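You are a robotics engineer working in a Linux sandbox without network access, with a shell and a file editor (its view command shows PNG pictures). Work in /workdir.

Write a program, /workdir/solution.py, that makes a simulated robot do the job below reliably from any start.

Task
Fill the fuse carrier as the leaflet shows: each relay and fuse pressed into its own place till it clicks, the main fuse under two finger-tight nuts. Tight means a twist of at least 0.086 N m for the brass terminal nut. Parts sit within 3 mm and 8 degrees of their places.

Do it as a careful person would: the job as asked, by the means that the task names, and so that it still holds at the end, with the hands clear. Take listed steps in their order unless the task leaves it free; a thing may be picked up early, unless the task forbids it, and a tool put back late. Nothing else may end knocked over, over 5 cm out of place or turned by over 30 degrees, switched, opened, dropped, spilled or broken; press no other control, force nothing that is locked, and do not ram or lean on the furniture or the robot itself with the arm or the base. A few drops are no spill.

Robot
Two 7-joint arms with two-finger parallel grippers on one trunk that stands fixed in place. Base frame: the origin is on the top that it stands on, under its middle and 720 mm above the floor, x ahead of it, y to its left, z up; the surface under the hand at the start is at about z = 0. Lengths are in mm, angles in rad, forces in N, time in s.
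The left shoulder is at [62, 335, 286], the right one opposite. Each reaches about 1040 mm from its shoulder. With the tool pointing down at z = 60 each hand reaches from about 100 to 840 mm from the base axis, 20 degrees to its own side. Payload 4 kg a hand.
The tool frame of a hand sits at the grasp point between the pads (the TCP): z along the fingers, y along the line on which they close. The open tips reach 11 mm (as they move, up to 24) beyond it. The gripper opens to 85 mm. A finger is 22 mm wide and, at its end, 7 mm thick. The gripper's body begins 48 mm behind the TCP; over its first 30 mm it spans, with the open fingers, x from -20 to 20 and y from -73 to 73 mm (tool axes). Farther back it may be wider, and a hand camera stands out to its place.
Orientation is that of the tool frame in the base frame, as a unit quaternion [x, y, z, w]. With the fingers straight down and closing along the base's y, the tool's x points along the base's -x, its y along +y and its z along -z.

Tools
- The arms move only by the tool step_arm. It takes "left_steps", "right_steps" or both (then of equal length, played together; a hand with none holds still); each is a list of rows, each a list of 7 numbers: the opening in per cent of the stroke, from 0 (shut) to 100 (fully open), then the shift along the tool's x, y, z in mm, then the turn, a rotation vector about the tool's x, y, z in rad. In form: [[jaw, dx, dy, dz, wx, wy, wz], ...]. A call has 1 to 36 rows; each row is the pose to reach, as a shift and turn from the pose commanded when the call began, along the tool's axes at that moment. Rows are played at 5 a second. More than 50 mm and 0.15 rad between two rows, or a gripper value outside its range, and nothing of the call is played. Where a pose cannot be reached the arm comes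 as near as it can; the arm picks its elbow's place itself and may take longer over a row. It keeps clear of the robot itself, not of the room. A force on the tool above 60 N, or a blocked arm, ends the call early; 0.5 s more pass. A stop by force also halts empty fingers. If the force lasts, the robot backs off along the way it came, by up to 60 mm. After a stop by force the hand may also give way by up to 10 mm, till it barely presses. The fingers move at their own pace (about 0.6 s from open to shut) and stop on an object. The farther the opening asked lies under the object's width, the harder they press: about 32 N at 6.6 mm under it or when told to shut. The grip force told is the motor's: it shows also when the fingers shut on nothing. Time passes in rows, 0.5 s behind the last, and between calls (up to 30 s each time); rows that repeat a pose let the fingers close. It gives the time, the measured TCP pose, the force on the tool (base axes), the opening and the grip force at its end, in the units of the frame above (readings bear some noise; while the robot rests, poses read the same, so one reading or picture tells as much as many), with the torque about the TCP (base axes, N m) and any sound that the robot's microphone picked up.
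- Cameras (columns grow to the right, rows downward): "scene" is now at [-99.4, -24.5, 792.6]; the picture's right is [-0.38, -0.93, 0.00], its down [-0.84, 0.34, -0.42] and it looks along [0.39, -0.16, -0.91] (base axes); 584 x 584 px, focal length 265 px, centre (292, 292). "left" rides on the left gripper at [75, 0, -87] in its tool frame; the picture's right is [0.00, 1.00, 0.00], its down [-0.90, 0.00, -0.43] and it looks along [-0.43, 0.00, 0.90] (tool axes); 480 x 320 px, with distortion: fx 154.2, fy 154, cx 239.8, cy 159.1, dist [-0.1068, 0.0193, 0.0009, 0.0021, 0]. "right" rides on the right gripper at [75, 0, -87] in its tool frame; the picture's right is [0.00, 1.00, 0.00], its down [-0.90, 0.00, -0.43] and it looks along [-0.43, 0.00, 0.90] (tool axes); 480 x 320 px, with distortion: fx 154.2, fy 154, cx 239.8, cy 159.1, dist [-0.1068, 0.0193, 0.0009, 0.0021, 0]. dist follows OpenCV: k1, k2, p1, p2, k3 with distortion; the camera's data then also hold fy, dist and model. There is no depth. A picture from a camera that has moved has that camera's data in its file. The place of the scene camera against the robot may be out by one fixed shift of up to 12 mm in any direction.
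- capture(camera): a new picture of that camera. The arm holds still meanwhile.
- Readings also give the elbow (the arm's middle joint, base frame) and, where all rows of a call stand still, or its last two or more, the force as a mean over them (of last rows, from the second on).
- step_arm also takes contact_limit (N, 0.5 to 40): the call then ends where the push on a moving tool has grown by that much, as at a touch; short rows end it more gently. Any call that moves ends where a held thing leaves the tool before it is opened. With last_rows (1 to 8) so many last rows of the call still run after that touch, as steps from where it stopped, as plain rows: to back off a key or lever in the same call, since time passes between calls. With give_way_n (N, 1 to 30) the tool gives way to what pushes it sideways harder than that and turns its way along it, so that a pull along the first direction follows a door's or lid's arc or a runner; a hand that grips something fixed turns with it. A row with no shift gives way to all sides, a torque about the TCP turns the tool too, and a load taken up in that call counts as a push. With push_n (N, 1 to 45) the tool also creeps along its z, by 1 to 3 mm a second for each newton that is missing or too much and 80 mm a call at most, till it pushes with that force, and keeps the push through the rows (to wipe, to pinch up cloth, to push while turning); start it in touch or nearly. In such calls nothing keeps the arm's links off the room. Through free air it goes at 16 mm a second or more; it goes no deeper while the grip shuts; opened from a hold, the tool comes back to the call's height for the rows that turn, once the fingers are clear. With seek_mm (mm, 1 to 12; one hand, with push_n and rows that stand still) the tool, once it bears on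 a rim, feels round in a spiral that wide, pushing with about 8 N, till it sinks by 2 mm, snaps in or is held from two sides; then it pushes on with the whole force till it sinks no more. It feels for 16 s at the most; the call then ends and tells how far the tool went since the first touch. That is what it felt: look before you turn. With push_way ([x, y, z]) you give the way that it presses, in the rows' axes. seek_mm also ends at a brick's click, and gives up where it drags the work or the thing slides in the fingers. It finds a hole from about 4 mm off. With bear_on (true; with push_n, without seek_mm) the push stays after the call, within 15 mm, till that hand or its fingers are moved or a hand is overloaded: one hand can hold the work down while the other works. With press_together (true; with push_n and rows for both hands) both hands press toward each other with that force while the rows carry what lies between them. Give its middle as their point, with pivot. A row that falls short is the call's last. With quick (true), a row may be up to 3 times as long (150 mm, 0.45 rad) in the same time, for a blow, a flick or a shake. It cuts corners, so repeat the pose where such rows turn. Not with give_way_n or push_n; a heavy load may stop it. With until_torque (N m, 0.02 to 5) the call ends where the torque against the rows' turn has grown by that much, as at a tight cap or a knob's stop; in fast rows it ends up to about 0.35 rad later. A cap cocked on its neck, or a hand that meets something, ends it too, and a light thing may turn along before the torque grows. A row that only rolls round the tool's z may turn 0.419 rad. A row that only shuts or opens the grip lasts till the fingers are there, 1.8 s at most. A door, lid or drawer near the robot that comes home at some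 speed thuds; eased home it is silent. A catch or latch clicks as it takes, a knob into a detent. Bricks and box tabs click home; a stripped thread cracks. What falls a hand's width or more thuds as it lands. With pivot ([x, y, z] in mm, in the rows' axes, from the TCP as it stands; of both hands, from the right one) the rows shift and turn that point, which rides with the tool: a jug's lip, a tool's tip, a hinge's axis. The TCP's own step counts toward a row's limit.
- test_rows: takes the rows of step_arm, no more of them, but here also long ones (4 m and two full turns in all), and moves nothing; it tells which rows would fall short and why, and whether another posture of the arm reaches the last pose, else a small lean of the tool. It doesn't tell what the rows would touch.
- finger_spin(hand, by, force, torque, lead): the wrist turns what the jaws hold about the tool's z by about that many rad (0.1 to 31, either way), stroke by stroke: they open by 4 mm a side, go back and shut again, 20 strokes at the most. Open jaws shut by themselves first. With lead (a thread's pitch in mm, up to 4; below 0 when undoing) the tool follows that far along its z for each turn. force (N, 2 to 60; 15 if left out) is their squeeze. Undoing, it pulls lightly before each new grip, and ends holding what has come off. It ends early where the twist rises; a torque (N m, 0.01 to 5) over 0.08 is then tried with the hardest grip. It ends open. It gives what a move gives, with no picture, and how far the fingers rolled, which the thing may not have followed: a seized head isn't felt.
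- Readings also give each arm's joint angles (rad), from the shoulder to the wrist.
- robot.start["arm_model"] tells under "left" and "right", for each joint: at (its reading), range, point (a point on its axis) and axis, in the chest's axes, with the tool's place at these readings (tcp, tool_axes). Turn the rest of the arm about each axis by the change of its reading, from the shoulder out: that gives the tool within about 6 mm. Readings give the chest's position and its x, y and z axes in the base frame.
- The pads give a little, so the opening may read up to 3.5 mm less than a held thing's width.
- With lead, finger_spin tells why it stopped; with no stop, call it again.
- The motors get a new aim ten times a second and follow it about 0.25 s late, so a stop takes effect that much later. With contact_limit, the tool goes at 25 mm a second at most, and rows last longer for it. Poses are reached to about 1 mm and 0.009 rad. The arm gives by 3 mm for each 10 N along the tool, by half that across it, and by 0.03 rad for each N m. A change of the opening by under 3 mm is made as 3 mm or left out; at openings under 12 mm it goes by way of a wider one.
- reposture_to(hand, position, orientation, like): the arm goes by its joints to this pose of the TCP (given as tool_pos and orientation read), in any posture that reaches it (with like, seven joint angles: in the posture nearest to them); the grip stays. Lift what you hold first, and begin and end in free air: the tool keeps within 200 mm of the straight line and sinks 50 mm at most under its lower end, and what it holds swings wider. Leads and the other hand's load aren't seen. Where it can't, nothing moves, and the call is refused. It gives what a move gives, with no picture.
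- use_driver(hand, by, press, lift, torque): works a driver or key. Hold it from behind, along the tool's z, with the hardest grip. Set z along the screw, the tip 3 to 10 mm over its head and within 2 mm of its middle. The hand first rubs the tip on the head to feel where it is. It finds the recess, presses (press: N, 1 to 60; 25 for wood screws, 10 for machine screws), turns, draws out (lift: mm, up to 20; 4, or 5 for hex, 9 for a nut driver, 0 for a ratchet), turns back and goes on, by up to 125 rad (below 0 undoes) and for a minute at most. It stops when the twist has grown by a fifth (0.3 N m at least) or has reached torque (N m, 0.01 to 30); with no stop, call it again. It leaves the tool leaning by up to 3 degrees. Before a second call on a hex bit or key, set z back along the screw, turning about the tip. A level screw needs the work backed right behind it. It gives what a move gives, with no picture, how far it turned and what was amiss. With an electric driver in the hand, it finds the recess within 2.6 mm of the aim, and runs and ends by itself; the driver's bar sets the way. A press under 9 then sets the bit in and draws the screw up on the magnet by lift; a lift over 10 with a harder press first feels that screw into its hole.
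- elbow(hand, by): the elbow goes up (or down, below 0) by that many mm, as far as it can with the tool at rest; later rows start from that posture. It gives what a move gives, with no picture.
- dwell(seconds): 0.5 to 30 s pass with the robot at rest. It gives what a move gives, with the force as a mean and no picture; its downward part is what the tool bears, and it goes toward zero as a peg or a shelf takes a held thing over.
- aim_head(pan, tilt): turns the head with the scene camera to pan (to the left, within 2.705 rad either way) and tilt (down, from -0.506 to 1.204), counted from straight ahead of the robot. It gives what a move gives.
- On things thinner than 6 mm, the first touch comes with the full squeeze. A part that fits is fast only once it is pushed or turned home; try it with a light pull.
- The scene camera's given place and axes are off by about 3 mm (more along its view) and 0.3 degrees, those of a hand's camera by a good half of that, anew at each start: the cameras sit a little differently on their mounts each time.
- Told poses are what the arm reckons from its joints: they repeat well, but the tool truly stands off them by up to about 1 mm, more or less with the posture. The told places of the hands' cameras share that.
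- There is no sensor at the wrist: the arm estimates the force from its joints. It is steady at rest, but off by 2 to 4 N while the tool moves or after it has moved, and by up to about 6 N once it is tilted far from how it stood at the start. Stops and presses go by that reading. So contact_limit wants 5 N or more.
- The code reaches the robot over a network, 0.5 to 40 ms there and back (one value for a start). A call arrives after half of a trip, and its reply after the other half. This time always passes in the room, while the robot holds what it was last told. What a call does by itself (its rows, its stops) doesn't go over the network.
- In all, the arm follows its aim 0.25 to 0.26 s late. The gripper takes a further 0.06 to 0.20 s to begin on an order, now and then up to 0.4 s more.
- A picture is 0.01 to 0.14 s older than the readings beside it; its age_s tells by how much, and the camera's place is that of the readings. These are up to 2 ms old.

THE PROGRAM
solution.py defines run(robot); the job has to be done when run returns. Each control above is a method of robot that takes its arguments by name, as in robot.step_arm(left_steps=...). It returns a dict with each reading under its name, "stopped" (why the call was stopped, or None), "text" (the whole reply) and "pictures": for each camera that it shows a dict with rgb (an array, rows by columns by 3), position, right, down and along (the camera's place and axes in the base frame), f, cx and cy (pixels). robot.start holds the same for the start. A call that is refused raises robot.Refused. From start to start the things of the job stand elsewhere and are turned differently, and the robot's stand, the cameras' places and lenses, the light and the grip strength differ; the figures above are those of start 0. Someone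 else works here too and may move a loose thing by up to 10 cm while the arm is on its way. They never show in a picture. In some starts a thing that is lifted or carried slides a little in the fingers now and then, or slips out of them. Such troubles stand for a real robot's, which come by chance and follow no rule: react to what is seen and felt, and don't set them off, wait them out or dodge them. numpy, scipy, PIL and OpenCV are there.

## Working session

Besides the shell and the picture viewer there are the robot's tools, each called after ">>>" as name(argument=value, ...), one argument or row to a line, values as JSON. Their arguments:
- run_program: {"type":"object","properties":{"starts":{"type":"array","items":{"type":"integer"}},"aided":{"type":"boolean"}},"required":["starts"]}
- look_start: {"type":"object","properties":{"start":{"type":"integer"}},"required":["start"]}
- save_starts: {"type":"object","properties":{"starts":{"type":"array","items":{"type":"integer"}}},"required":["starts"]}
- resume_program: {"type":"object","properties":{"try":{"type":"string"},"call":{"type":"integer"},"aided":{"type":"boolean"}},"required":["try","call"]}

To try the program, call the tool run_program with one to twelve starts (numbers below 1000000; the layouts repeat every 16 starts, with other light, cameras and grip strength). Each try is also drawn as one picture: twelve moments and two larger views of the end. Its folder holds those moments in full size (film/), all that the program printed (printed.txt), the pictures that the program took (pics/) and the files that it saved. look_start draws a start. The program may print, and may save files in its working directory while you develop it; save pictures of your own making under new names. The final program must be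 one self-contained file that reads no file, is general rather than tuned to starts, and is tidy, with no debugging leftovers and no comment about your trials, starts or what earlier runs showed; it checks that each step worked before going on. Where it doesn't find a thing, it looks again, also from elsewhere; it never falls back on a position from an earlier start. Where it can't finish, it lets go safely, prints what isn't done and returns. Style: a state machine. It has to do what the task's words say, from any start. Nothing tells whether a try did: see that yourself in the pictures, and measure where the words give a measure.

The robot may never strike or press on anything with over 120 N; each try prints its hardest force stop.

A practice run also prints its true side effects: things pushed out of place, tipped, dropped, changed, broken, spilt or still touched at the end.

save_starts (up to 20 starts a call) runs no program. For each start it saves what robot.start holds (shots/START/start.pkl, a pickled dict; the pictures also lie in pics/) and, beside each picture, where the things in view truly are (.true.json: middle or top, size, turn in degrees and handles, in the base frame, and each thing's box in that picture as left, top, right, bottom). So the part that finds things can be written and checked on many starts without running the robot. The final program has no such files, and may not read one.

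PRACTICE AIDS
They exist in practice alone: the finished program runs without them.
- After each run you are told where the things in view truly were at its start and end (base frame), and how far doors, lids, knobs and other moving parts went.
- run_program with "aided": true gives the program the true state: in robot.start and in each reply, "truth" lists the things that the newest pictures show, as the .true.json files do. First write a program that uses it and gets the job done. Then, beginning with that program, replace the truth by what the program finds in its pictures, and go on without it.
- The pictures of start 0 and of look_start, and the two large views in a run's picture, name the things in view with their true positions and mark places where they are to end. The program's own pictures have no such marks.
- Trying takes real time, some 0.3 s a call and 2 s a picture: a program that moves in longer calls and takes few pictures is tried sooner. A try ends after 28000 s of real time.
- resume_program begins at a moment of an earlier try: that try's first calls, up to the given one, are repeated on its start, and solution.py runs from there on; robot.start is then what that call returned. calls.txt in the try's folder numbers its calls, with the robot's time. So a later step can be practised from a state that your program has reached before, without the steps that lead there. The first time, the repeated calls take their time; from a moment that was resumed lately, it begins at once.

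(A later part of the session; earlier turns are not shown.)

```bash
cd /workdir; ls src dev runs; wc -l src/*.py; cat src/60_job.py
```

```text
dev:
Q.pkl
ba.py
base.py
build.py
carriers.pkl
dbg.py
e1.py
e2.py
e3.py
ed.py
exp.py
fake.py
geo.py
job1.py
kin0.py
lay.py
ld.py
lg.sh
m2.py
m3.py
m4.py
many.sh
meas1.py
mkheld.py
mkset.py
patch.py
rec.py
s1.py
seat.py
sh.py
sum.py
t1.py
t10.py
t11.py
t12.py
t13.py
t2.py
t3.py
t4.py
t5.py
t6.py
t7.py
t8.py
t9.py
tr.py
v1.py
v10.py
v11.py
v12.py
v13.py
v14.py
v15.py
v16.py
v17.py
v18.py
v19.py
v2.py
v3.py
v4.py
v5.py
v6.py
v7.py
v8.py
v9.py
w1.py
w10.py
w2.py
w3.py
w4.py
w5.py
w6.py
w7.py
w8.py
w9.py
x.py
y1.py
y10.py
y11.py
y2.py
y3.py
y4.py
y5.py
y6.py
y7.py
y8.py
y9.py
z1.py
z10.py
z11.py
z12.py
z13.py
z2.py
z3.py
z4.py
z5.py
z6.py
z7.py
z8.py
z9.py

runs:
002_start1
003_start0
004_start0
005_start0
006_start0
007_start0
008_start0
009_start0
010_start1
010_start2
010_start3
010_start4
011_start1
011_start2
011_start3
011_start4
012_start3
013_start3
014_start3
015_start3
015_start5
015_start7
016_start7
017_start16
017_start17
017_start18
017_start20
017_start21
017_start22
017_start23
017_start24
018_start19
018_start25
018_start26
018_start27
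018_start28
018_start29
018_start30
018_start31
018_start33
018_start36
018_start38
018_start40
019_start104
019_start24
019_start40
019_start56
019_start72
019_start8
019_start88
020_start120
020_start39
020_start41
020_start43
020_start44
020_start47
020_start48
020_start49
020_start50
020_start52
020_start53
020_start54
021_start39
021_start43
021_start52
022_start43
022_start52
023_start51
023_start58
023_start59
023_start61
023_start62
023_start63
023_start64
023_start65
023_start66
023_start68
023_start69
023_start70

src:
10_base.py
15_shapes.py
20_chain.py
25_room.py
30_view.py
35_furniture.py
40_parts.py
45_arm.py
50_plan.py
55_search.py
60_job.py
   110 src/10_base.py
   189 src/15_shapes.py
    62 src/20_chain.py
   111 src/25_room.py
   150 src/30_view.py
   158 src/35_furniture.py
   436 src/40_parts.py
   494 src/45_arm.py
   376 src/50_plan.py
    37 src/55_search.py
   476 src/60_job.py
  2599 total
# ---------------------------------------------------------------- the job

MOST_TROUBLES = 12          # in one step
MOST_STATES = 200
PRESS_FORCES = (14.0, 20.0, 26.0, 32.0)
RESTING_FORCE = 4.0
THREAD_PITCH = 1.25
MOST_STROKES = 75


class Job:
    """The state machine. Each state is a method that returns the next state, or None at the end."""

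    def __init__(self, robot):
        self.rig = Rig(robot)
        self.room, self.arms = self.rig.room, self.rig.arms
        self.search = self.planner = None
        self.to_do = list(range(len(LEAFLET)))
        self.step = None
        self.thing = None           # the part that the step works on
        self.grasp = None           # how it is held
        self.move = None            # the planned move that puts it home
        self.meeting = None
        self.goal = None            # the tool's pose at that move's end, as seen from near
        self.thread_left = None     # how far a nut that is on its stud still has to go down
        self.attempt = None         # the arm and the pose that are being tried
        self.misses = 0             # what has gone amiss since the part was taken up
        self.troubles = self.states = 0
        self.looks = 0              # places searched in this step
        self.blanks = 0             # close looks in this step that showed no part
        self.rounds = 0

    def run(self):
        state = self.survey
        while state:
            self.states += 1
            try:
                state = state()
                if self.states > MOST_STATES and state not in (None, self.give_up, self.next_step, self.finish):
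                    state = self.give_up
            except Trouble as trouble:
                print(f"{self.title(self.step)}: {trouble}")
                self.troubles, self.misses = self.troubles + 1, self.misses + 1
                state = self.recover

    @staticmethod
    def title(step):
        if step is None:
            return "looking round"
        kind, colour, x, y = LEAFLET[step]
        return f"{colour} {kind.name} for ({x:.0f}, {y:.0f})"

    @property
    def holder(self):
        return next((arm for arm in self.arms if arm.load), None)

    def go(self, move):
        """Brings an arm to the start of a move; empty fingers take their opening first."""
        self.attempt = (move.arm, move.tool)
        if not move.arm.load:
            move.arm.move(opening=move.opening)
        move.arm.travel(move.station)

    # ------------------------------------------------ getting to know the room

    def survey(self):
        """Finds the bench, the carrier, the leaflet and the rack with the head's camera."""
        room, rig = self.room, self.rig
        if self.troubles:
            rig.call("aim_head", pan=0.35 * (self.troubles % 3 - 1), tilt=1.1)
            for arm in self.arms:
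                arm.make_way([block(250, 0, 250, 100 + 40 * self.troubles, 0, 900)], 30)
        view = rig.view((rig.robot.capture(camera="scene") if self.troubles else rig.robot.start)["pictures"]["scene"])
        room.bench = find_bench(view)
        room.carrier = None if room.bench is None else find_carrier(view, room.bench)
        room.leaflet = None if room.carrier is None else find_leaflet(view, room)
        if room.leaflet is None:
            raise Trouble("the carrier and its leaflet don't show")
        room.rack = find_rack([view], room.carrier)
        return self.calibrate

    def calibrate(self):
        """Each hand looks at the carrier from three sides; that fixes the carrier and the cameras' mounts."""
        room, pictures, fits = self.room, [], []
        for arm in self.arms:
            arm.mount_error = np.eye(4)
            posture, views = overhead_posture(arm, room), []
            for roll in np.array([2.1, 0, -2.1]) * math.copysign(1, arm.joints[6]):
                arm.travel(Station(arm, None, np.append(posture[:6], roll)[None, None], np.zeros(1)))
                arm.move(opening=FULL_GAP, hold=2)
                pictures.append((arm, arm.picture(), dict(self.rig.readings)))
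                views.append(self.rig.view(pictures[-1][1], arm))
            sightings = [openings_in(view, room.carrier, 30) for view in views]
            if sorted(len(points) for points, _ in sightings)[1] < 8:
                raise Trouble(f"the {arm.hand} camera doesn't make out the carrier's sockets")
            carrier, arm.mount_error = fit_carrier(views, sightings, room.carrier, (20, 20, 0.7, 0.002, 0.002, 0.1),
                                                   (2, 2, 3, 0.005, 0.005, 0.005))
            fits.append(carrier)
        carrier = between(*fits, 0.5)
        carrier = pose((*carrier[:2, 3], CARRIER_HEIGHT), turn(Z * turn_of(carrier[:3, :3])[2]))
        shift = carrier[:3, 3] - room.carrier[:3, 3]
        room.bench, room.carrier, room.leaflet = room.bench + shift[:2], carrier, moved(room.leaflet, shift)
        rack = find_rack([self.rig.view_as_at(*picture) for picture in pictures], carrier)
        room.rack = rack if rack is not None or room.rack is None else moved(room.rack, shift)
        self.search = Search(room)
        for picture in pictures:
            self.search.note(self.rig.view_as_at(*picture))
        return self.next_step

    # ------------------------------------------------ finding and taking up a part

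    def next_step(self):
        self.troubles = self.states = self.looks = self.blanks = 0
        self.attempt = self.thread_left = None
        if not self.to_do:
            self.step = None
            return self.check_all
        self.step = self.to_do.pop(0)
        self.planner = Planner(self.rig, self.step)
        return self.find

    def find(self):
        """Chooses a loose part of the step's sort, or else looks at one more stretch of the bench."""
        sort = LEAFLET[self.step][:2]
        things = ([thing for thing in self.room.loose if thing.sort == sort]
                  or [thing for thing in self.room.loose if sort in thing.others and thing.examined <= self.looks // 12])
        if things:
            self.thing = max(things, key=lambda thing: thing.merit - 0.2 * thing.failures)
            return self.inspect
        self.looks += 1
        station = self.planner.lookout(*self.search.target(), whim=min(self.looks / 10, 3))
        if station:
            self.go_and_look(station)
            self.search.note(station.arm.look())
        return self.find

    def go_and_look(self, station):
        self.attempt = (station.arm, station.poses[-1])
        station.arm.travel(station)
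        station.arm.move(opening=FULL_GAP, hold=2)
        self.attempt = None

    def inspect(self):
        """Looks at the chosen part from close by, from two sides; after a failure or in doubt, from new ones."""
        thing, room = self.thing, self.room
        whim, aslant = min(1.5 * (thing.failures + self.blanks), 4), thing.examined and room.in_doubt(thing)
        move = self.planner.pick(thing) if thing.kind is self.planner.kind and not (whim or aslant) else None
        in_sight = (move and room.hidden(thing.middle, move.station.poses[0]) < 0.3
                    and hand_clearance(move.station.poses[0], FULL_GAP, self.planner.fixed) > 3)
        station = move.station if in_sight else self.planner.lookout(thing.middle, 185, whim + aslant, aslant)
        thing.failures += 1
        if not station:
            room.loose.remove(thing)
            raise Trouble("no hand gets near enough to look")
        self.go_and_look(station)
        views = station.arm.look_twice(thing.middle)
        room.forget_doubles(thing)
        self.thing = found = examine(views, thing, room)
        room.loose.remove(thing)
        if found:
            found.examined, found.failures, found.shade = thing.examined + 1, thing.failures - 1, thing.shade
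            if found.colour in PLAIN:
                judge_shade(views, found, room.wanted())
            room.loose.append(found)
        else:
            self.blanks += 1
            self.search.miss(thing.middle, 0.7 ** self.blanks)
        self.search.note(views[0])
        if found not in room.loose or found.kind is not self.planner.kind:
            return self.find
        return self.inspect if room.in_doubt(found) else self.pick if found.sort == LEAFLET[self.step][:2] else self.find

    def pick(self):
        """Takes the part up from above."""
        thing = self.thing
        move = self.planner.pick(thing) if thing.failures % 4 < 3 else None
        thing.failures += 1
        if not move:
            return self.drag
        arm = move.arm
        self.go(move)
        arm.close_on(move.tool, move.grasp)
        self.room.loose.remove(thing)
        self.grasp, self.misses = move.grasp, 0
        arm.take(thing, thing.frame)
        if not arm.lift_off():
            arm.load = None
            self.room.loose.append(thing)
            raise Trouble("it sticks")
        self.attempt = None
        arm.withdraw()
        return self.carry

    def drag(self):
        """Slides a part that can't be gripped where it lies into the open, under the shut finger tips."""
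        move = self.planner.dragging(self.thing)
        if not move:
            raise Trouble("there is no room to take it")
        arm, (above, start, end, away) = move.arm, move.station.poses
        self.go(move)
        arm.retreat = [above]
        if not arm.move(backed(start, -8), pace=5, contact_limit=6) or apart(arm.tool, start)[0] > 8:
            raise Trouble("the finger tips don't meet the part")
        shift = end[:3, 3] - start[:3, 3]
        arm.retreat = [away]
        arm.push(6, moved(arm.aim, shift), hold=2, pace=2.5)
        arm.withdraw()
        self.attempt, self.thing.frame = None, moved(self.thing.frame, shift)
        return self.inspect

    # ------------------------------------------------ bringing it to its place

    def carry(self):
        """Decides whether the hand can put the part home, hands it over, or lays it down to take it anew."""
        arm = self.holder
        grasp = self.grasp = Grasp(inverse(arm.grip), arm.gap, rough=self.grasp.rough, margin=0.05)
        if self.misses >= 2:
            return self.park
        self.move = self.planner.seating(arm, grasp)
        if self.move:
            return self.line_up
        for self.move in itertools.islice(self.planner.take_overs(arm, grasp), 0, 12, 4):
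            self.meeting = self.planner.meeting(arm, grasp, self.move)
            if self.meeting:
                return self.hand_over
        return self.park

    def measure_grip(self, views):
        """Brings the held part's place in the fingers up to date."""
        arm = self.holder
        arm.take(self.thing, held_frame(views, self.thing, arm.tool, arm.gap))

    def hand_over(self):
        """The other hand takes the part by its top."""
        giver, (giving, taking), thing = self.holder, self.meeting, self.thing
        taker = giver.other
        giver.travel(giving)
        taker.move(opening=self.move.grasp.width + 14)
        taker.travel(taking, alone=True)
        self.measure_grip([giver.look(), taker.look()])
        held = Grasp(inverse(giver.grip), giver.gap, margin=0.05)
        for move in self.planner.take_overs(giver, held):
            tool = thing.frame @ move.grasp.tool
            distance, angle = apart(tool, taking.poses[-1])
            if distance < 20 and angle < 0.4 and taker.can_go_to(tool):
                break
        else:
            self.misses += 0.5
            return self.carry
        taker.close_on(tool, move.grasp)
        taker.retreat, giver.load, self.grasp = [], None, move.grasp
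        giver.retreat = [backed(giver.aim, STAND_OFF)]
        giver.move(opening=held.width + 11, hold=2)
        taker.take(thing, thing.frame)
        giver.withdraw()
        self.measure_grip([taker.look(), giver.look()])
        return self.carry

    def park(self):
        """Lays the part on a free spot."""
        move = self.planner.parking(self.holder, self.grasp)
        if not move:
            raise Trouble("there is no spot to lay it down")
        self.lay_down(move)
        return self.inspect

    def lay_down(self, move):
        arm = move.arm
        self.go(move)
        arm.retreat = [arm.aim]
        arm.move(moved(move.tool, -Z), pace=6, contact_limit=6)
        self.thing.failures = 0
        self.room.loose.append(self.thing)
        arm.let_go(move.opening)

    def shift_seen(self, view, point):
        """How far the carrier shows aside from where it is thought to be at a point; that varies with the posture."""
        carrier = self.room.carrier
        view.free &= 1 - view.cover(self.room.fitted_solids() + self.thing.solids(), 1)
        seen = fit_carrier([view], [openings_in(view, carrier, 0)], carrier, (1.2, 1.2, 0.3, 0, 0, 0.006), np.zeros(6))[0]
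        return (apply(seen @ inverse(carrier), point) - point) * (1, 1, 0)

    def line_up(self):
        """Over the place, measures the part in the fingers and the carrier, and comes down to just over the rim."""
        arm, move = self.holder, self.move
        self.go(move)
        arm.move(hold=2)
        view = arm.look()
        self.measure_grip([view])
        self.goal = moved(move.frame, self.shift_seen(view, move.frame[:3, 3])) @ inverse(arm.grip)
        distance, angle = apart(self.goal, move.tool)
        if distance > 6 or angle > 0.1:
            self.misses += 0.5
            return self.carry
        arm.retreat = [moved(self.goal, Z * OVER_RIM), arm.aim]
        arm.trim(moved(self.goal, Z * (self.thing.kind.entry + 8)))
        return {MAIN: self.lay_on_studs, NUT: self.set_on_stud}.get(self.thing.kind, self.press_home)

    # ------------------------------------------------ fitting it

    def height(self):
        """How far the held part still is over its seat."""
        return self.move.arm.tool[2, 3] - self.goal[2, 3]

    def lower(self):
        """Goes straight down till the part touches."""
        arm = self.move.arm
        arm.move(moved(arm.aim, -Z * (self.height() + 3)), pace=2, contact_limit=6)

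    def settle(self, height):
        """Lowers the part over studs to under a height, feeling for the way where it catches."""
        self.lower()
        for _ in range(2):
            if self.height() > height:
                self.move.arm.push(10, seek_mm=4)
                self.lower()
        if self.height() > height:
            raise Trouble(f"it stays {self.height():.0f} mm over its seat")

    def press_till_click(self, feel):
        """Pushes down ever harder and tells whether a click came; then eases off, for the arm is a spring.

        A part that doesn't give to the first push may feel for its way, and so may one that doesn't click.
        """
        arm, clicks, touched = self.move.arm, self.rig.clicks, self.height()
        try:
            for force in PRESS_FORCES:
                arm.push(force, hold=4)
                on_rim = self.height() > max(self.thing.kind.entry - 2.5, touched - 0.7)
                if self.rig.clicks > clicks or feel and on_rim and self.misses < 1:
                    break
            if self.rig.clicks == clicks and feel:
                arm.push(PRESS_FORCES[-1], seek_mm=4)
            arm.push(RESTING_FORCE, hold=5)
        except Trouble:
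            if self.rig.clicks == clicks:
                raise
        return self.rig.clicks > clicks

    def press_home(self):
        """Pushes a relay or fuse into its socket."""
        self.lower()
        if not self.press_till_click(feel=True):
            raise Trouble(f"no click, {self.height():.0f} mm over the seat")
        self.move.arm.let_go(self.move.opening)
        return self.done

    def press_on_top(self):
        """Feels with the shut finger tips for a part that was left standing in its socket, and pushes it home."""
        move = self.planner.pressing()
        if not move:
            return self.find
        self.move, self.goal, arm = move, move.tool, move.arm
        self.go(move)
        arm.retreat = [moved(move.tool, Z * OVER_RIM), arm.aim]
        arm.reach(arm.retreat[0], pace=8, contact_limit=10)
        self.lower()
        home = self.height() > -1 and self.press_till_click(feel=False)
        arm.withdraw()
        return self.done if home else self.find

    def lay_on_studs(self):
        """Lowers the main fuse over both studs."""
        self.settle(4.5)
        self.move.arm.let_go(self.move.opening)
        return self.done

    def set_on_stud(self):
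        """Lowers a nut till it sits on its stud's thread."""
        self.settle(2.7)
        if self.height() < -4:
            raise Trouble("the nut goes down beside its stud")
        self.thread_left = THREAD_LENGTH
        self.move.arm.let_go(self.move.opening)
        return self.tighten

    def tighten(self):
        """Turns the nut down, a sixth of a turn with each stroke, till it is tight.

        A nut that still turns lies flat between the pads. A tight one stays, and its corners wedge them apart:
        that takes some 0.25 N m, well over what is asked, and shows in the gap.
        """
        move = self.planner.wrenching()
        if not move:
            raise Trouble("there is no room to turn the nut")
        arm, firm = move.arm, 0
        self.go(move)
        arm.move(hold=2)
        shift = self.shift_seen(arm.look(), move.frame[:3, 3])
        tool, stud = moved(move.tool, shift), move.frame[:3, 3] + shift
        arm.retreat = [moved(tool, Z * OVER_RIM), arm.aim]
        arm.reach(arm.retreat[0])
        arm.reach(swing_of(tool, stud, self.thread_left)[-1], pace=5, contact_limit=10)
        for _ in range(MOST_STROKES):
            gaps = arm.wrench(swing_of(tool, stud, self.thread_left))
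            firm = firm + 1 if min(gaps) > 11 and WEDGED_GAP < max(gaps) < 16 else 0
            if firm >= 3 and self.thread_left < 2.5:
                arm.let_go(move.opening)
                return self.done
            if max(gaps) < 11 and self.thread_left == 0:
                self.thread_left = None
                self.search.miss(stud)
                raise Trouble("the nut isn't on its stud")
            sunk = -1.5 if max(gaps) > 16 else 1.5 if min(gaps) < 11 else THREAD_PITCH / 6
            self.thread_left = float(np.clip(self.thread_left - sunk, 0, 15))
        self.troubles += 4
        raise Trouble("the nut doesn't get tight")

    def done(self):
        self.room.fitted[self.step] = Thing(*LEAFLET[self.step][:2], self.room.place(self.step))
        return self.next_step

    # ------------------------------------------------ when things go wrong, and the end

    def recover(self):
        """Gets the hands into free air and takes the step up again where it stands."""
        if self.troubles > MOST_TROUBLES + 4:
            return self.report
        if self.attempt:
            self.planner.shun(*self.attempt)
            self.attempt = None
        in_socket = False
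        for arm in self.arms:
            if arm.load and arm.gap < 5:
                in_socket = apart(arm.tool @ arm.grip, self.room.place(self.step))[0] < 30
                arm.load = None
                self.search.miss(arm.tool[:3, 3])
            if arm.retreat and not arm.load and arm.opening < 5:
                arm.move(opening=arm.gap + 8)
            arm.withdraw()
        if self.troubles > MOST_TROUBLES:
            return self.give_up
        if self.step is None:
            return self.check_all if self.search else self.survey
        if in_socket and self.thing.kind not in (MAIN, NUT):
            return self.press_on_top
        return self.carry if self.holder else self.find if self.thread_left is None else self.tighten

    def give_up(self):
        """Lays down what is held, on a free spot or else on whatever lies under it, and leaves the step undone."""
        arm = self.holder
        move = arm and self.troubles < MOST_TROUBLES + 3 and self.planner.parking(arm, self.grasp)
        if move:
            self.lay_down(move)
        elif arm:
            arm.load, arm.retreat = None, [arm.aim]
            arm.move(moved(arm.aim, -Z * arm.aim[2, 3]), pace=10, contact_limit=6)
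            arm.let_go(arm.gap + 12)
        return self.finish if self.step is None else self.next_step

    def check_all(self):
        """Looks the carrier over. Steps that were left undone, or whose sockets show empty, get another round."""
        station = self.planner.lookout(apply(self.room.carrier, Y * 25), 200)
        if station:
            self.go_and_look(station)
            empty = openings_in(station.arm.look(), self.room.carrier, 0)[0][:, :2]
            for step, (kind, _, *place) in enumerate(LEAFLET):
                if kind in (RELAY, BLADE) and np.count_nonzero(np.abs(empty - place).max(axis=1) < 9) > 1:
                    self.room.fitted.pop(step, None)
        self.rounds += 1
        self.to_do = [step for step in range(len(LEAFLET)) if step not in self.room.fitted and self.rounds < 2]
        return self.next_step if self.to_do else self.finish

    def finish(self):
        """Takes the hands clear of the work."""
        for arm in self.arms:
            arm.make_way(self.room.furniture(), 150)
        return self.report

    def report(self):
        missing = [self.title(step) for step in range(len(LEAFLET)) if step not in self.room.fitted]
        print("Not done: " + "; ".join(missing) if missing else "The carrier is filled.")


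def run(robot):
    Job(robot).run()
```

```bash
cd /workdir; cat src/45_arm.py
```

```text
# ---------------------------------------------------------------- moving the arms

# Balls that enclose an arm: shares of the upper arm and forearm, and places in the tool frame, with their radii.
UPPER_BALLS = np.array([(0.45, 58), (0.6, 58), (0.74, 58), (0.87, 58), (1.0, 62)])
FORE_BALLS = np.array([(0.25, 52), (0.5, 48), (0.75, 48), (1.0, 52)])
WRIST_BALLS = np.array([(0, 0, -255, 48), (0, 0, -200, 50), (30, 0, -175, 42)], float)
HAND_BALLS = np.array([(0, 0, -120, 60), (86, 0, -97, 29), (-40, 0, -100, 28), (0, 45, -62, 41), (0, -45, -62, 41),
                       (0, 32, -25, 32), (0, -32, -25, 32), (0, 20, 8, 25), (0, -20, 8, 25), (0, 0, 28, 33)], float)
BALL_RADII = np.concatenate([UPPER_BALLS[:, 1], FORE_BALLS[:, 1], WRIST_BALLS[:, 3], HAND_BALLS[:, 3]])
LINKS = slice(0, len(BALL_RADII) - len(HAND_BALLS))
HAND = slice(LINKS.stop, None)
TRAVEL_MARGIN = 14.0
LOW, MIDDLING, HIGH = 320, 450, 620     # ceilings for the tool on its way
NUT_WIDTH = 14.5
WEDGED_GAP = 13.9           # the pads on a nut's flats stand closer than this
PULL_FORCE = 29.0


def travel_cost(a, b):
    """About the time for a move by the joints."""
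    span = np.abs(a - b)
    return 0.7 * span.max(axis=-1) + 0.1 * span.sum(axis=-1)


def joint_path(a, b):
    """Postures along a move by the joints, close enough for no part of the arm to jump."""
    return np.linspace(a, b, math.ceil(np.abs(b - a) @ (14, 14, 11, 11, 6, 6, 2)) + 2)


def shortened(waypoints, free):
    """A path without the waypoints that it can do without, and with the others drawn in."""
    for _ in range(3):
        i = 1
        while i < len(waypoints) - 1:
            before, after = waypoints[i - 1], waypoints[i + 1]
            inward = 0.7 * waypoints[i] + 0.15 * (before + after)
            if free(before, after):
                del waypoints[i]
                continue
            if free(before, inward) and free(inward, after):
                waypoints[i] = inward
            i += 1
    return waypoints


class Station:
    """The postures in which an arm can go straight through some poses, each row with its cost."""

    def __init__(self, arm, poses, postures, costs):
        self.arm, self.poses, self.postures, self.costs = arm, poses, postures, costs

    def __bool__(self):
        return len(self.costs) > 0

    def costs_from(self, joints):
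        return self.costs + travel_cost(joints[..., None, :], self.postures[:, 0])

    def cost(self):
        return self.costs_from(self.arm.joints).min()

    def only(self, rows):
        return Station(self.arm, self.poses, self.postures[rows], self.costs[rows])


class Arm:
    """One arm with its hand, its camera and what it holds."""

    def __init__(self, rig, hand):
        self.rig, self.hand = rig, hand
        self.chain = Chain(rig.readings["arm_model"][hand], np.array(rig.readings["chest position"]))
        self.side = np.sign(self.chain.shoulder[1])
        self.aim, self.opening = self.tool, self.gap
        self.mount_error = np.eye(4)
        self.load = None            # the thing that it holds
        self.grip = None            # that thing's frame in the tool frame
        self.retreat = []           # the poses by which it draws back while it is among things
        self.top_colour = None      # the bench's colour as its camera shows it
        self.random = np.random.default_rng(0)

    def reading(self, name):
        return np.array(self.rig.readings[f"{self.hand}_{name}"], float)

    @property
    def tool(self):
        return pose(self.reading("tool_pos"), Rotation.from_quat(self.reading("orientation")).as_matrix())

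    @property
    def joints(self):
        return self.reading("joint angles")

    @property
    def gap(self):
        return float(np.clip(self.reading("finger_gap"), 0, FULL_GAP))

    @property
    def other(self):
        return next(arm for arm in self.rig.arms if arm is not self)

    # ------------------------------------------------ its shape

    def balls(self, joints):
        elbow, wrist, tcp, rotation = (part[:, None] for part in self.chain.forward(joints))
        riding = np.vstack([WRIST_BALLS, HAND_BALLS])[:, :3] @ rotation[:, 0].transpose(0, 2, 1) + tcp
        upper = self.chain.shoulder + UPPER_BALLS[:, :1] * (elbow - self.chain.shoulder)
        return np.concatenate([upper, elbow + FORE_BALLS[:, :1] * (wrist - elbow), riding], axis=1)

    def solids(self, joints=None):
        """The links and the hand as they stand, or would in a posture."""
        elbow, wrist, tcp, rotation = (part[0] for part in self.chain.forward(self.joints if joints is None else joints))
        tool = self.tool if joints is None else pose(tcp, rotation)
        upper, fore = unit(elbow - self.chain.shoulder), unit(wrist - elbow)
        links = [rod(self.chain.shoulder + 40 * upper, elbow + 50 * upper, 60),
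                 rod(elbow - 45 * fore, wrist + 45 * fore, 52),
                 disc(0, 0, 50, -self.chain.hand - 45, -145).placed(tool),
                 block(35, 0, 35, 46, -190, -150).placed(tool)]
        return links + placed(hand_solids(round(self.gap)), tool)

    @staticmethod
    def own_room(balls):
        """How far the hand stays from its own upper arm."""
        spans = np.linalg.norm(balls[:, HAND, None] - balls[:, None, :len(UPPER_BALLS)], axis=-1)
        return (spans - BALL_RADII[HAND, None] - UPPER_BALLS[:, 1]).min(axis=(1, 2))

    def clearance(self, joints, bulk, which=slice(None)):
        """How far the arm stays from the solids and from itself, in each of a stack of postures."""
        balls = self.balls(joints)
        return np.minimum((bulk.distance(balls[:, which]) - BALL_RADII[which]).min(axis=1), self.own_room(balls))

    # ------------------------------------------------ planning

    def discomfort(self, joints):
        """The cost of postures near a joint's end or a singularity, flipped, low, high, far across or behind."""
        slack = self.chain.slack(joints)
        cost = 3 * np.maximum(0.4 - slack, 0).sum(axis=1) + 4 * np.maximum(0.35 - np.abs(joints[:, 5]), 0)
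        cost += 2 * np.maximum(0.2 - np.abs(joints[:, 1]), 0) + 6 * np.maximum(0.6 - joints[:, 3], 0)
        elbow, wrist, tcp, _ = self.chain.forward(joints)
        cost += 1.5 * (joints[:, 5] < 0) + np.maximum(np.abs(joints[:, 0]) - 1.6, 0)
        cost += np.maximum(tcp[:, 2] - 420, 0) / 50 + np.maximum(-tcp[:, 0], 0) / 60
        cost += np.maximum(480 - elbow[:, 2], 0) / 150 + np.maximum(-self.side * wrist[:, 1] - 150, 0) / 250
        return np.where((slack.min(axis=1) > 0.03) & (joints[:, 3] > 0.25), cost, np.inf)

    def station(self, poses, bulk=None):
        """The ways to stand at the first of some poses so that straight moves reach the others."""
        postures, costs = None, None
        for tool in reversed(poses):
            joints = self.chain.postures(tool)
            if not len(joints):
                return Station(self, poses, np.zeros((0, len(poses), 7)), np.zeros(0))
            cost = self.discomfort(joints)
            if bulk is not None:
                room = self.clearance(joints, bulk, LINKS)
                cost = np.where(room > 4, cost + np.maximum(30 - room, 0) / 20, np.inf)
            if postures is None:
                postures, costs = joints[:, None], cost
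            else:
                jump = (np.abs(joints[:, None] - postures[:, 0]) * (1, 1, 1, 1, 1, 1, 0.3)).max(axis=-1)
                nearest = jump.argmin(axis=1)
                jump = jump.min(axis=1)
                costs = np.where(jump < 0.7, np.maximum(costs[nearest], cost) + jump, np.inf)
                postures = np.concatenate([joints[:, None], postures[nearest]], axis=1)
        return Station(self, poses, postures, costs).only(np.isfinite(costs))

    def can_go_to(self, target):
        """Whether a short straight move keeps the links off the room and off the other arm."""
        station = self.station([self.aim, target], Bulk(self.rig.room.solids() + self.other.solids()))
        return bool(station) and np.abs(station.postures[:, 0] - self.joints).max(axis=1).min() < 0.3

    def room_table(self, joints, bulk, ceiling):
        """All the distances that a stack of postures has to keep. Under a lower ceiling the tool stays over the bench."""
        balls, tcp = self.balls(joints), self.chain.forward(joints)[2]
        room = bulk.distances(balls).reshape(*balls.shape[:2], -1) - BALL_RADII[:, None]
        room = np.c_[room.reshape(len(joints), -1), self.own_room(balls), ceiling - tcp[:, 2]]
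        if ceiling < HIGH:
            low, high = self.rig.room.bench
            room = np.c_[room, tcp[:, :2] - low - 60, high - 150 - tcp[:, :2]]
        return room

    def route(self, goal, bulk, ceiling):
        """Waypoints of a free path by the joints, or None. Two trees of postures grow till they meet.

        What is closer than the margin at either end may only fall back from there.
        """
        ends = np.array([self.joints, goal])
        at_ends = self.room_table(ends, bulk, ceiling)

        def free(a, b):
            path = joint_path(a, b)
            away = np.abs(path - ends[:, None]).max(axis=2, keepdims=True)
            needed = np.minimum((at_ends[:, None] - 2 + 15 * away).min(axis=0), TRAVEL_MARGIN)
            return bool((self.room_table(path, bulk, ceiling) >= needed).all())

        if free(*ends):
            return list(ends)
        trees = [[[ends[0]]], [[ends[1]]]]
        for count in range(500):
            spread = min(0.2 + count / 300, 1.0) * np.array([1, 1, 1, 1, 1, 1, 0.4])
            aim = self.random.normal(ends[0] + self.random.uniform(-0.2, 1.2) * (ends[1] - ends[0]), spread)
            aim = np.clip(aim, self.chain.range[:, 0] + 0.12, self.chain.range[:, 1] - 0.12)
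            branches = []
            for tree, reach in zip(trees[::1 - 2 * (count % 2)], (0.5, 9)):
                branch = tree[travel_cost(np.array([branch[-1] for branch in tree]), aim).argmin()]
                aim = branch[-1] + (aim - branch[-1]) * min(1, reach / np.abs(aim - branch[-1]).max())
                if not free(branch[-1], aim):
                    break
                tree.append(branch + [aim])
                branches.append(tree[-1])
            else:
                first, second = branches[::1 - 2 * (count % 2)]
                return shortened(first + second[-2::-1], free)
        return None

    def obstacles(self):
        room = self.rig.room
        parts = [Solid(thing.frame, np.ptp(thing.kind.corners, axis=0) / 2) for thing in [*room.loose, *room.fitted.values()]]
        return Bulk(room.bounds() + room.fixtures() + room.berth() + room.bumps + self.other.solids() + parts)

    # ------------------------------------------------ moving

    def repose(self, joints):
        """Moves by the joints, and tells whether it came to that posture.

        What the robot refuses is done in halves, and at last on a straight line.
        """
        _, _, tcp, rotation = (part[0] for part in self.chain.forward(joints))
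        try:
            self.rig.call("reposture_to", hand=self.hand, position=tcp.tolist(), like=joints.tolist(),
                          orientation=Rotation.from_matrix(rotation).as_quat().tolist())
            self.aim = pose(tcp, rotation)
        except Refusal:
            if np.abs(joints - self.joints).max() > 0.6:
                return self.repose((self.joints + joints) / 2) and self.repose(joints)
            self.move(pose(tcp, rotation))
        short = np.linalg.norm(self.tool[:3, 3] - tcp)
        if self.rig.stopped or short > 10:
            self.aim = self.tool
            self.check_hold()
            if "blocked" in str(self.rig.stopped):
                self.note_bump(joints)
            raise Trouble(f"the {self.hand} arm ended {short:.0f} mm from its aim: {self.rig.stopped}")
        self.check_hold()
        return np.abs(self.joints - joints).max() < 0.55

    def note_bump(self, goal):
        """Marks the space just ahead of the elbow and the wrist, on their way to a posture, as taken."""
        for now, soon in self.chain.forward(np.linspace(self.joints, goal, 50)[:2])[:2]:
            x, y, z = now + 130 * unit(soon - now)
            self.rig.room.bumps.append(disc(x, y, 70, z - 90, z + 90))

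    def follow(self, waypoints):
        """Moves through postures, in stretches over which the tool keeps near a straight line. Tells whether it got through."""
        for path in map(joint_path, waypoints, waypoints[1:]):
            tcp, i = self.chain.forward(path)[2], 0
            while i < len(path) - 1:
                for j in range(len(path) - 1, i, -1):
                    stray = np.linalg.norm(tcp[i:j + 1] - np.linspace(tcp[i], tcp[j], j - i + 1), axis=1).max()
                    if stray < 150 and tcp[i:j + 1, 2].min() > min(tcp[i, 2], tcp[j, 2]) - 30:
                        break
                if not self.repose(path[j]):
                    return False
                i = j
        return True

    def make_way(self, solids, wanted):
        """Draws back toward its own side, so that some solids have the wanted room or as much as may be."""
        bulk, avoid, now = self.obstacles(), Bulk(solids), self.joints
        room = self.clearance(now, avoid)[0]
        if room > wanted / 2:
            return
        goals = []
        for azimuth, radius, height in self.random.uniform((-0.1, 280, -60), (1.6, 560, 160), (14, 3)):
            offset = (radius * math.cos(azimuth), self.side * radius * math.sin(azimuth), height)
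            goals.append(self.chain.postures(pose(self.chain.shoulder + offset, DOWN)))
        goals = np.vstack(goals)
        goals[:, 6] = np.clip(now[6], -2.5, 2.5)
        goals = goals[np.argsort(travel_cost(goals, now))[:400]]
        goals = np.vstack([now + share * (goals - now) for share in (0.35, 0.65, 1)])
        rooms = self.clearance(goals, avoid)
        costs = self.discomfort(goals) + travel_cost(goals, now) + np.maximum(wanted - rooms, 0) / 12
        costs[(rooms < max(room, 0) + 10) | (self.clearance(goals, bulk) < 30)] = np.inf
        for row in np.argsort(costs)[:30:10]:
            waypoints = np.isfinite(costs[row]) and self.route(goals[row], bulk, MIDDLING if self.load else HIGH)
            if waypoints and self.follow(waypoints):
                return

    def fits_beside(self, postures, bulk):
        """Whether the arm keeps off some solids in a stack of postures, be it narrowly with its hand."""
        _, _, tcp, rotation = self.chain.forward(postures[0])
        return (self.clearance(postures, bulk, LINKS).min() > 10
                and hand_clearance(pose(tcp[0], rotation[0]), self.gap, bulk, 9) > 8)

    def travel(self, station, alone=False):
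        """Goes through free air to a station's first pose, a load as low as may be.

        The other arm makes way unless it has to stay.
        """
        for attempt, (share, ceiling) in enumerate(((0, LOW), (0, MIDDLING), (0, MIDDLING), (0.1, MIDDLING),
                                                    (0.25, MIDDLING), (0, HIGH), (0.1, HIGH), (0.5, HIGH))):
            if attempt == 2 and not self.load:
                self.make_way(self.other.solids(), 200)
            crowded = self.clearance(station.postures[:, 0], Bulk(self.other.solids()), LINKS) < 15
            afar = np.abs(station.postures[:, 0] - self.joints).max(axis=1) > 0.3
            order = np.argsort(station.costs_from(self.joints) + afar + crowded * (9 if alone else 1))
            postures = station.postures[order[int(share * len(order))]]
            if not alone:
                swept = [*np.linspace(self.joints, postures[0], 7)[0 if self.load else 4:], postures[-1]]
                self.other.make_way([solid for joints in swept for solid in self.solids(joints)], 150 if self.load else 80)
            if self.fits_beside(postures, Bulk(self.other.solids())):
                waypoints = self.route(postures[0], self.obstacles(), ceiling if self.load else HIGH)
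                if waypoints and self.follow(waypoints):
                    return
        raise Trouble(f"the {self.hand} arm finds no free way")

    def play(self, steps, **options):
        """Goes through pairs of an opening and a pose. Tells whether the call was stopped."""
        back, (self.opening, target) = inverse(self.aim), steps[-1]
        rows = [[100 * opening / FULL_GAP, *(back @ tool)[:3, 3].tolist(), *turn_of((back @ tool)[:3, :3]).tolist()]
                for opening, tool in steps]
        self.rig.call("step_arm", **{f"{self.hand}_steps": rows}, **options)
        strayed = self.rig.stopped or "push_n" in options or apart(self.tool, target)[0] > 12
        self.aim = self.tool if strayed else target
        self.check_hold()
        return bool(self.rig.stopped)

    def move(self, target=None, opening=None, pace=40.0, hold=1, **options):
        """Moves the tool on a straight line and holds it there for some rows. Tells whether that was stopped."""
        opening = self.opening if opening is None else float(min(opening, FULL_GAP))
        target = self.aim if target is None else target
        distance, angle = apart(self.aim, target)
        count = min(math.ceil(max(distance / pace, angle / 0.13)), 32) or 1
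        shares = np.minimum(np.arange(1, count + hold + 1) / count, 1)
        return self.play([(opening, between(self.aim, target, share)) for share in shares], **options)

    def reach(self, target, slack=3.0, **options):
        """A straight move that has to arrive."""
        self.move(target, **options)
        distance, angle = apart(self.tool, target)
        if distance > slack or angle > slack / 60:
            raise Trouble(f"the {self.hand} hand ended {distance:.0f} mm from its aim: {self.rig.stopped}")

    def trim(self, target):
        """Takes out what the tool falls short of a pose."""
        self.reach(target, hold=2)
        for _ in range(2):
            error = target[:3, 3] - self.tool[:3, 3]
            if np.linalg.norm(error) > 0.45:
                self.move(moved(self.aim, error), hold=2)

    def push(self, force, target=None, hold=9, **options):
        """Presses straight down, or with a force below zero pulls straight up."""
        self.move(target, hold=hold, push_n=abs(force), push_way=(-np.sign(force) * self.aim[2, :3]).tolist(), **options)

    def wrench(self, swing):
        """Opens, swings back through five poses, shuts, and goes through them. Gives the gaps midway and at the end.

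        It ends early if the nut's corners wedge the pads apart, or squeeze them off.
        """
        gaps, wide = [], NUT_WIDTH + 8
        back = [(wide, tool) for tool in [self.aim] + swing[-2::-1] + swing[:1]]
        for steps in (back + [(0, tool) for tool in swing[:3]], [(0, tool) for tool in swing[3:]]):
            if self.play(steps, quick=True):
                if "left the tool" not in self.rig.stopped:
                    raise Trouble(f"the stroke was stopped: {self.rig.stopped}")
                self.move(opening=wide, hold=2)
                return [NUT_WIDTH]
            gaps.append(self.gap)
            if self.gap > WEDGED_GAP:
                break
        return gaps

    def close_on(self, tool, grasp):
        """From a stand-off, goes to a grasp and shuts the fingers; they have to meet the part's width."""
        opening, self.retreat = self.opening, [self.aim]
        touched = self.move(tool, pace=6, contact_limit=8)
        short = apart(self.tool, tool)[0]
        if short > (3 if touched else 4):
            raise Trouble(f"the fingers end {short:.0f} mm short of the part: {self.rig.stopped}")
        if touched:
            self.move(moved(self.aim, 0.8 * unit(self.retreat[0][:3, 3] - tool[:3, 3])))
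        self.move(opening=0, hold=2)
        gap = self.gap
        if gap < 5 or abs(gap - grasp.width) > (12 if grasp.rough else 4.6 if grasp.width == NUT.high[0] * 2 else 2.5):
            self.move(opening=opening)
            raise Trouble(f"the fingers shut at {gap:.0f} mm, not at {grasp.width:.0f}")

    def lift_off(self):
        """Raises what it has gripped, and tells whether that came. A part that sticks is drawn out by a steady pull."""
        start = self.tool[2, 3]
        if not self.move(between(self.aim, self.retreat[0], 0.22), pace=5, contact_limit=12):
            return True
        for _ in range(10):
            self.push(-PULL_FORCE, hold=31)
            if self.tool[2, 3] > start + 25:
                return True
        return False

    def let_go(self, opening):
        self.load = None
        self.move(opening=opening, hold=2)
        self.withdraw()

    def withdraw(self):
        """Goes back out of the narrow place that the hand is in."""
        while self.retreat:
            self.move(self.retreat.pop(0), pace=25)

    def check_hold(self):
        if self.load and self.gap < 5:
            raise Trouble(f"the {self.load.name} has left the fingers")
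        if self.load:
            self.load.frame = self.tool @ self.grip

    def take(self, thing, frame):
        """Notes that the shut fingers hold a part, which they have centred and squared between them."""
        grip = inverse(self.tool) @ frame
        across = grip[:3, np.abs(grip[1, :3]).argmax()]
        grip = twisted(grip, turn_of(turn_onto(across, np.sign(across[1]) * Y)))
        grip[1, 3] -= apply(grip, (thing.kind.low + thing.kind.high) / 2)[1]
        self.load, self.grip = thing, grip
        self.check_hold()

    def picture(self):
        return self.rig.robot.capture(camera=self.hand)["pictures"][self.hand]

    def look(self):
        return self.rig.view(self.picture(), self)

    def look_twice(self, target):
        """Two views of a point, with the hand turned about its fingers between them."""
        views, bulk = [self.look()], self.obstacles()

        def room(roll):
            joints = self.joints + np.append(np.zeros(6), roll * self.chain.sign[6])
            turned = [rolled_by(self.aim, roll * share) for share in (0.33, 0.67, 1)]
            least = min(20 * self.chain.slack(joints)[6], *(hand_clearance(tool, self.gap, bulk, 8) for tool in turned))
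            return least * (1 - 0.6 * self.rig.room.hidden(target, turned[-1]))

        roll = max((0.7, -0.7, 0.4, -0.4), key=room)
        self.move(rolled_by(self.aim, roll) if room(roll) > 2 else backed(self.aim, 40), hold=3)
        return views + [self.look()]


class Rig:
    """The robot: its latest readings, its arms and the room that it knows."""

    def __init__(self, robot):
        self.robot, self.readings = robot, dict(robot.start)
        self.arms = [Arm(self, hand) for hand in HANDS]
        self.room = Room([arm.chain.shoulder for arm in self.arms])
        self.clicks = 0

    @property
    def stopped(self):
        return self.readings.get("stopped")

    def call(self, name, **arguments):
        try:
            self.readings.update(getattr(self.robot, name)(**arguments))
        except self.robot.Refused as refusal:
            raise Refusal(f"{name} was refused: {refusal}") from None
        self.clicks += bool(re.search(r"heard:.*(snap|click)", self.readings["text"]))

    def view_as_at(self, owner, picture, readings):
        """The view of a picture that was taken at earlier readings."""
        now, self.readings = self.readings, readings
        view, self.readings = self.view(picture, owner), now
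        return view

    def view(self, picture, owner=None):
        """A picture, with what the robot hides in it marked and, once the room is known, its colours sorted."""
        view, behind = View(picture, owner.mount_error if owner else np.eye(4)), []
        load = next((arm.load for arm in self.arms if arm.load), None)
        bulky = POST[:3] + self.room.columns
        for arm in self.arms:
            solids = arm.solids()
            links, hand = (solids[:2], solids[4:-4]) if arm is owner else (solids[:4], solids[4:])
            if arm.load:
                side = apply(inverse(arm.tool), view.eye)[1]
                behind = [finger for finger, sign in zip(hand[:6], (-1, 1) * 3) if sign * side < arm.gap / 2]
            if arm is owner or arm.load:
                view.free &= 1 - view.cover([solid for solid in hand if solid not in behind], 0.5)
            bulky = bulky + links + ([] if arm is owner or arm.load else hand)
        if load:
            beside = Bulk(bulky).distances(np.linspace(view.eye, load.middle, 12)[:-1]).min(axis=0) > 18
            behind += itertools.compress(bulky, beside)
        view.free &= 1 - view.cover([solid for solid in bulky if solid not in behind], 3)
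        if owner:
            view.expect(self.room, behind)
            owner.top_colour = view.balance(view.bare, owner.top_colour)
            view.tints = Tints(view, owner.top_colour[1])
        else:
            view.balance(view.cover([block(200, 0, 200, 450, 0, 0)], 0) & view.free, None)
        return view
```

```bash
cd /workdir; cat dev/lg.sh dev/sum.py; python3 dev/sum.py 023_start70; wc -l runs/023_start70/log.txt; cat runs/023_start70/printed.txt | head -70
```

```text
#!/bin/bash
# usage: lg.sh run from to  (sim seconds)
awk -v a=$2 -v b=$3 '$1+0>=a && $1+0<=b' /workdir/runs/$1*/log.txt | grep -v "${4:-XXXX}" | sed -E "s/stopped( in row [0-9]+)? \((left|right) hand\):/STOP/; s/the force on the tool changed.*/touch/; s/; the commanded.*//; s/the (left|right) tool went since the first touch/went/; s/[{}']//g; s/ +/ /g; s/\[ /[/g; s/contact_limit: /cl/; s/step_a/s/; s/repost/R/" | cut -c1-${W:-200}
# sum.py RUN [min states]: the states of each step that wasn't plain
import sys,glob,re
AB=dict(find='f',inspect='i',pick='P',carry='',line_up='L',press_home='!',hand_over='H',park='K',recover='*',give_up='GIVEUP',done='',next_step='',tighten='T',set_on_stud='!',lay_on_studs='!')
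for f in sorted(glob.glob('/workdir/runs/%s*/log.txt'%sys.argv[1])):
    out=[];cur=None
    for l in open(f):
        w=l.split()
        if len(w)>2 and w[1]=='STATE':
            t=float(w[0])
            if w[2]=='next_step' or cur is None or w[2] in('check_all',):
                if cur: out.append((cur[0],cur[1],t-cur[1],cur[2]))
                cur=[None,t,'']
            else:
                m=re.search(r'step (\w+)',l); cur[0]=m.group(1); cur[2]+=AB.get(w[2],'<'+w[2]+'>')
    out.append((cur[0],cur[1],t-cur[1],cur[2]))
    lim=int(sys.argv[2]) if len(sys.argv)>2 else 0
    print(f.split('/')[-2][4:],' '.join('%s@%.0f:%s'%(s,t0,re.sub(r'f{3,}',lambda m:'f%d'%len(m.group()),q)[:60]) for s,t0,d,q in out if len(q.replace('f',''))>lim or q.count('f')>8),'END',t)
start70 None@0:<calibrate> 0@42:fiPL! 1@84:fifififififfiPL!T 2@372:f3iP*fiPKiPL!T 3@644:fiiifiPHL! 4@742:fif5if3if38*f150GIVEUP 5@1967:fiP*fififiPHL!*L!*KiPL!*L!*KifiP*fiPHHHHHL! 6@2389:fiPHL! 7@2459:fiPHL! 8@2523:fiPHHL! 9@2621:fiPKiPHL! 10@2725:fiPHL! 11@2797:fiPHL! 12@2861:fiPKiPHL! 13@2958:fiPKiPHL! 14@3062:fiPHL!*L!*KiPHL! 15@3260:fiPKiPHL! 16@3371:fiPHL! 4@3434:fiPHHHL!*L!*Ki<report> END 3608.3
2777 runs/023_start70/log.txt
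brass nut for (25, -108): the fingers shut at 0 mm, not at 14
grey relay for (40, 31): the left arm ended 22 mm from its aim: None
black relay for (40, -14): the fingers shut at 35 mm, not at 28
black relay for (40, -14): no click, 1 mm over the seat
black relay for (40, -14): no click, 0 mm over the seat
black relay for (40, -14): no click, -1 mm over the seat
black relay for (40, -14): no click, -1 mm over the seat
black relay for (40, -14): the fingers shut at 0 mm, not at 28
yellow blade fuse for (-35, -11): no click, 7 mm over the seat
yellow blade fuse for (-35, -11): no click, -11 mm over the seat
grey relay for (40, 31): no click, 13 mm over the seat
grey relay for (40, 31): no click, 12 mm over the seat
Not done: grey relay for (40, 31)
```

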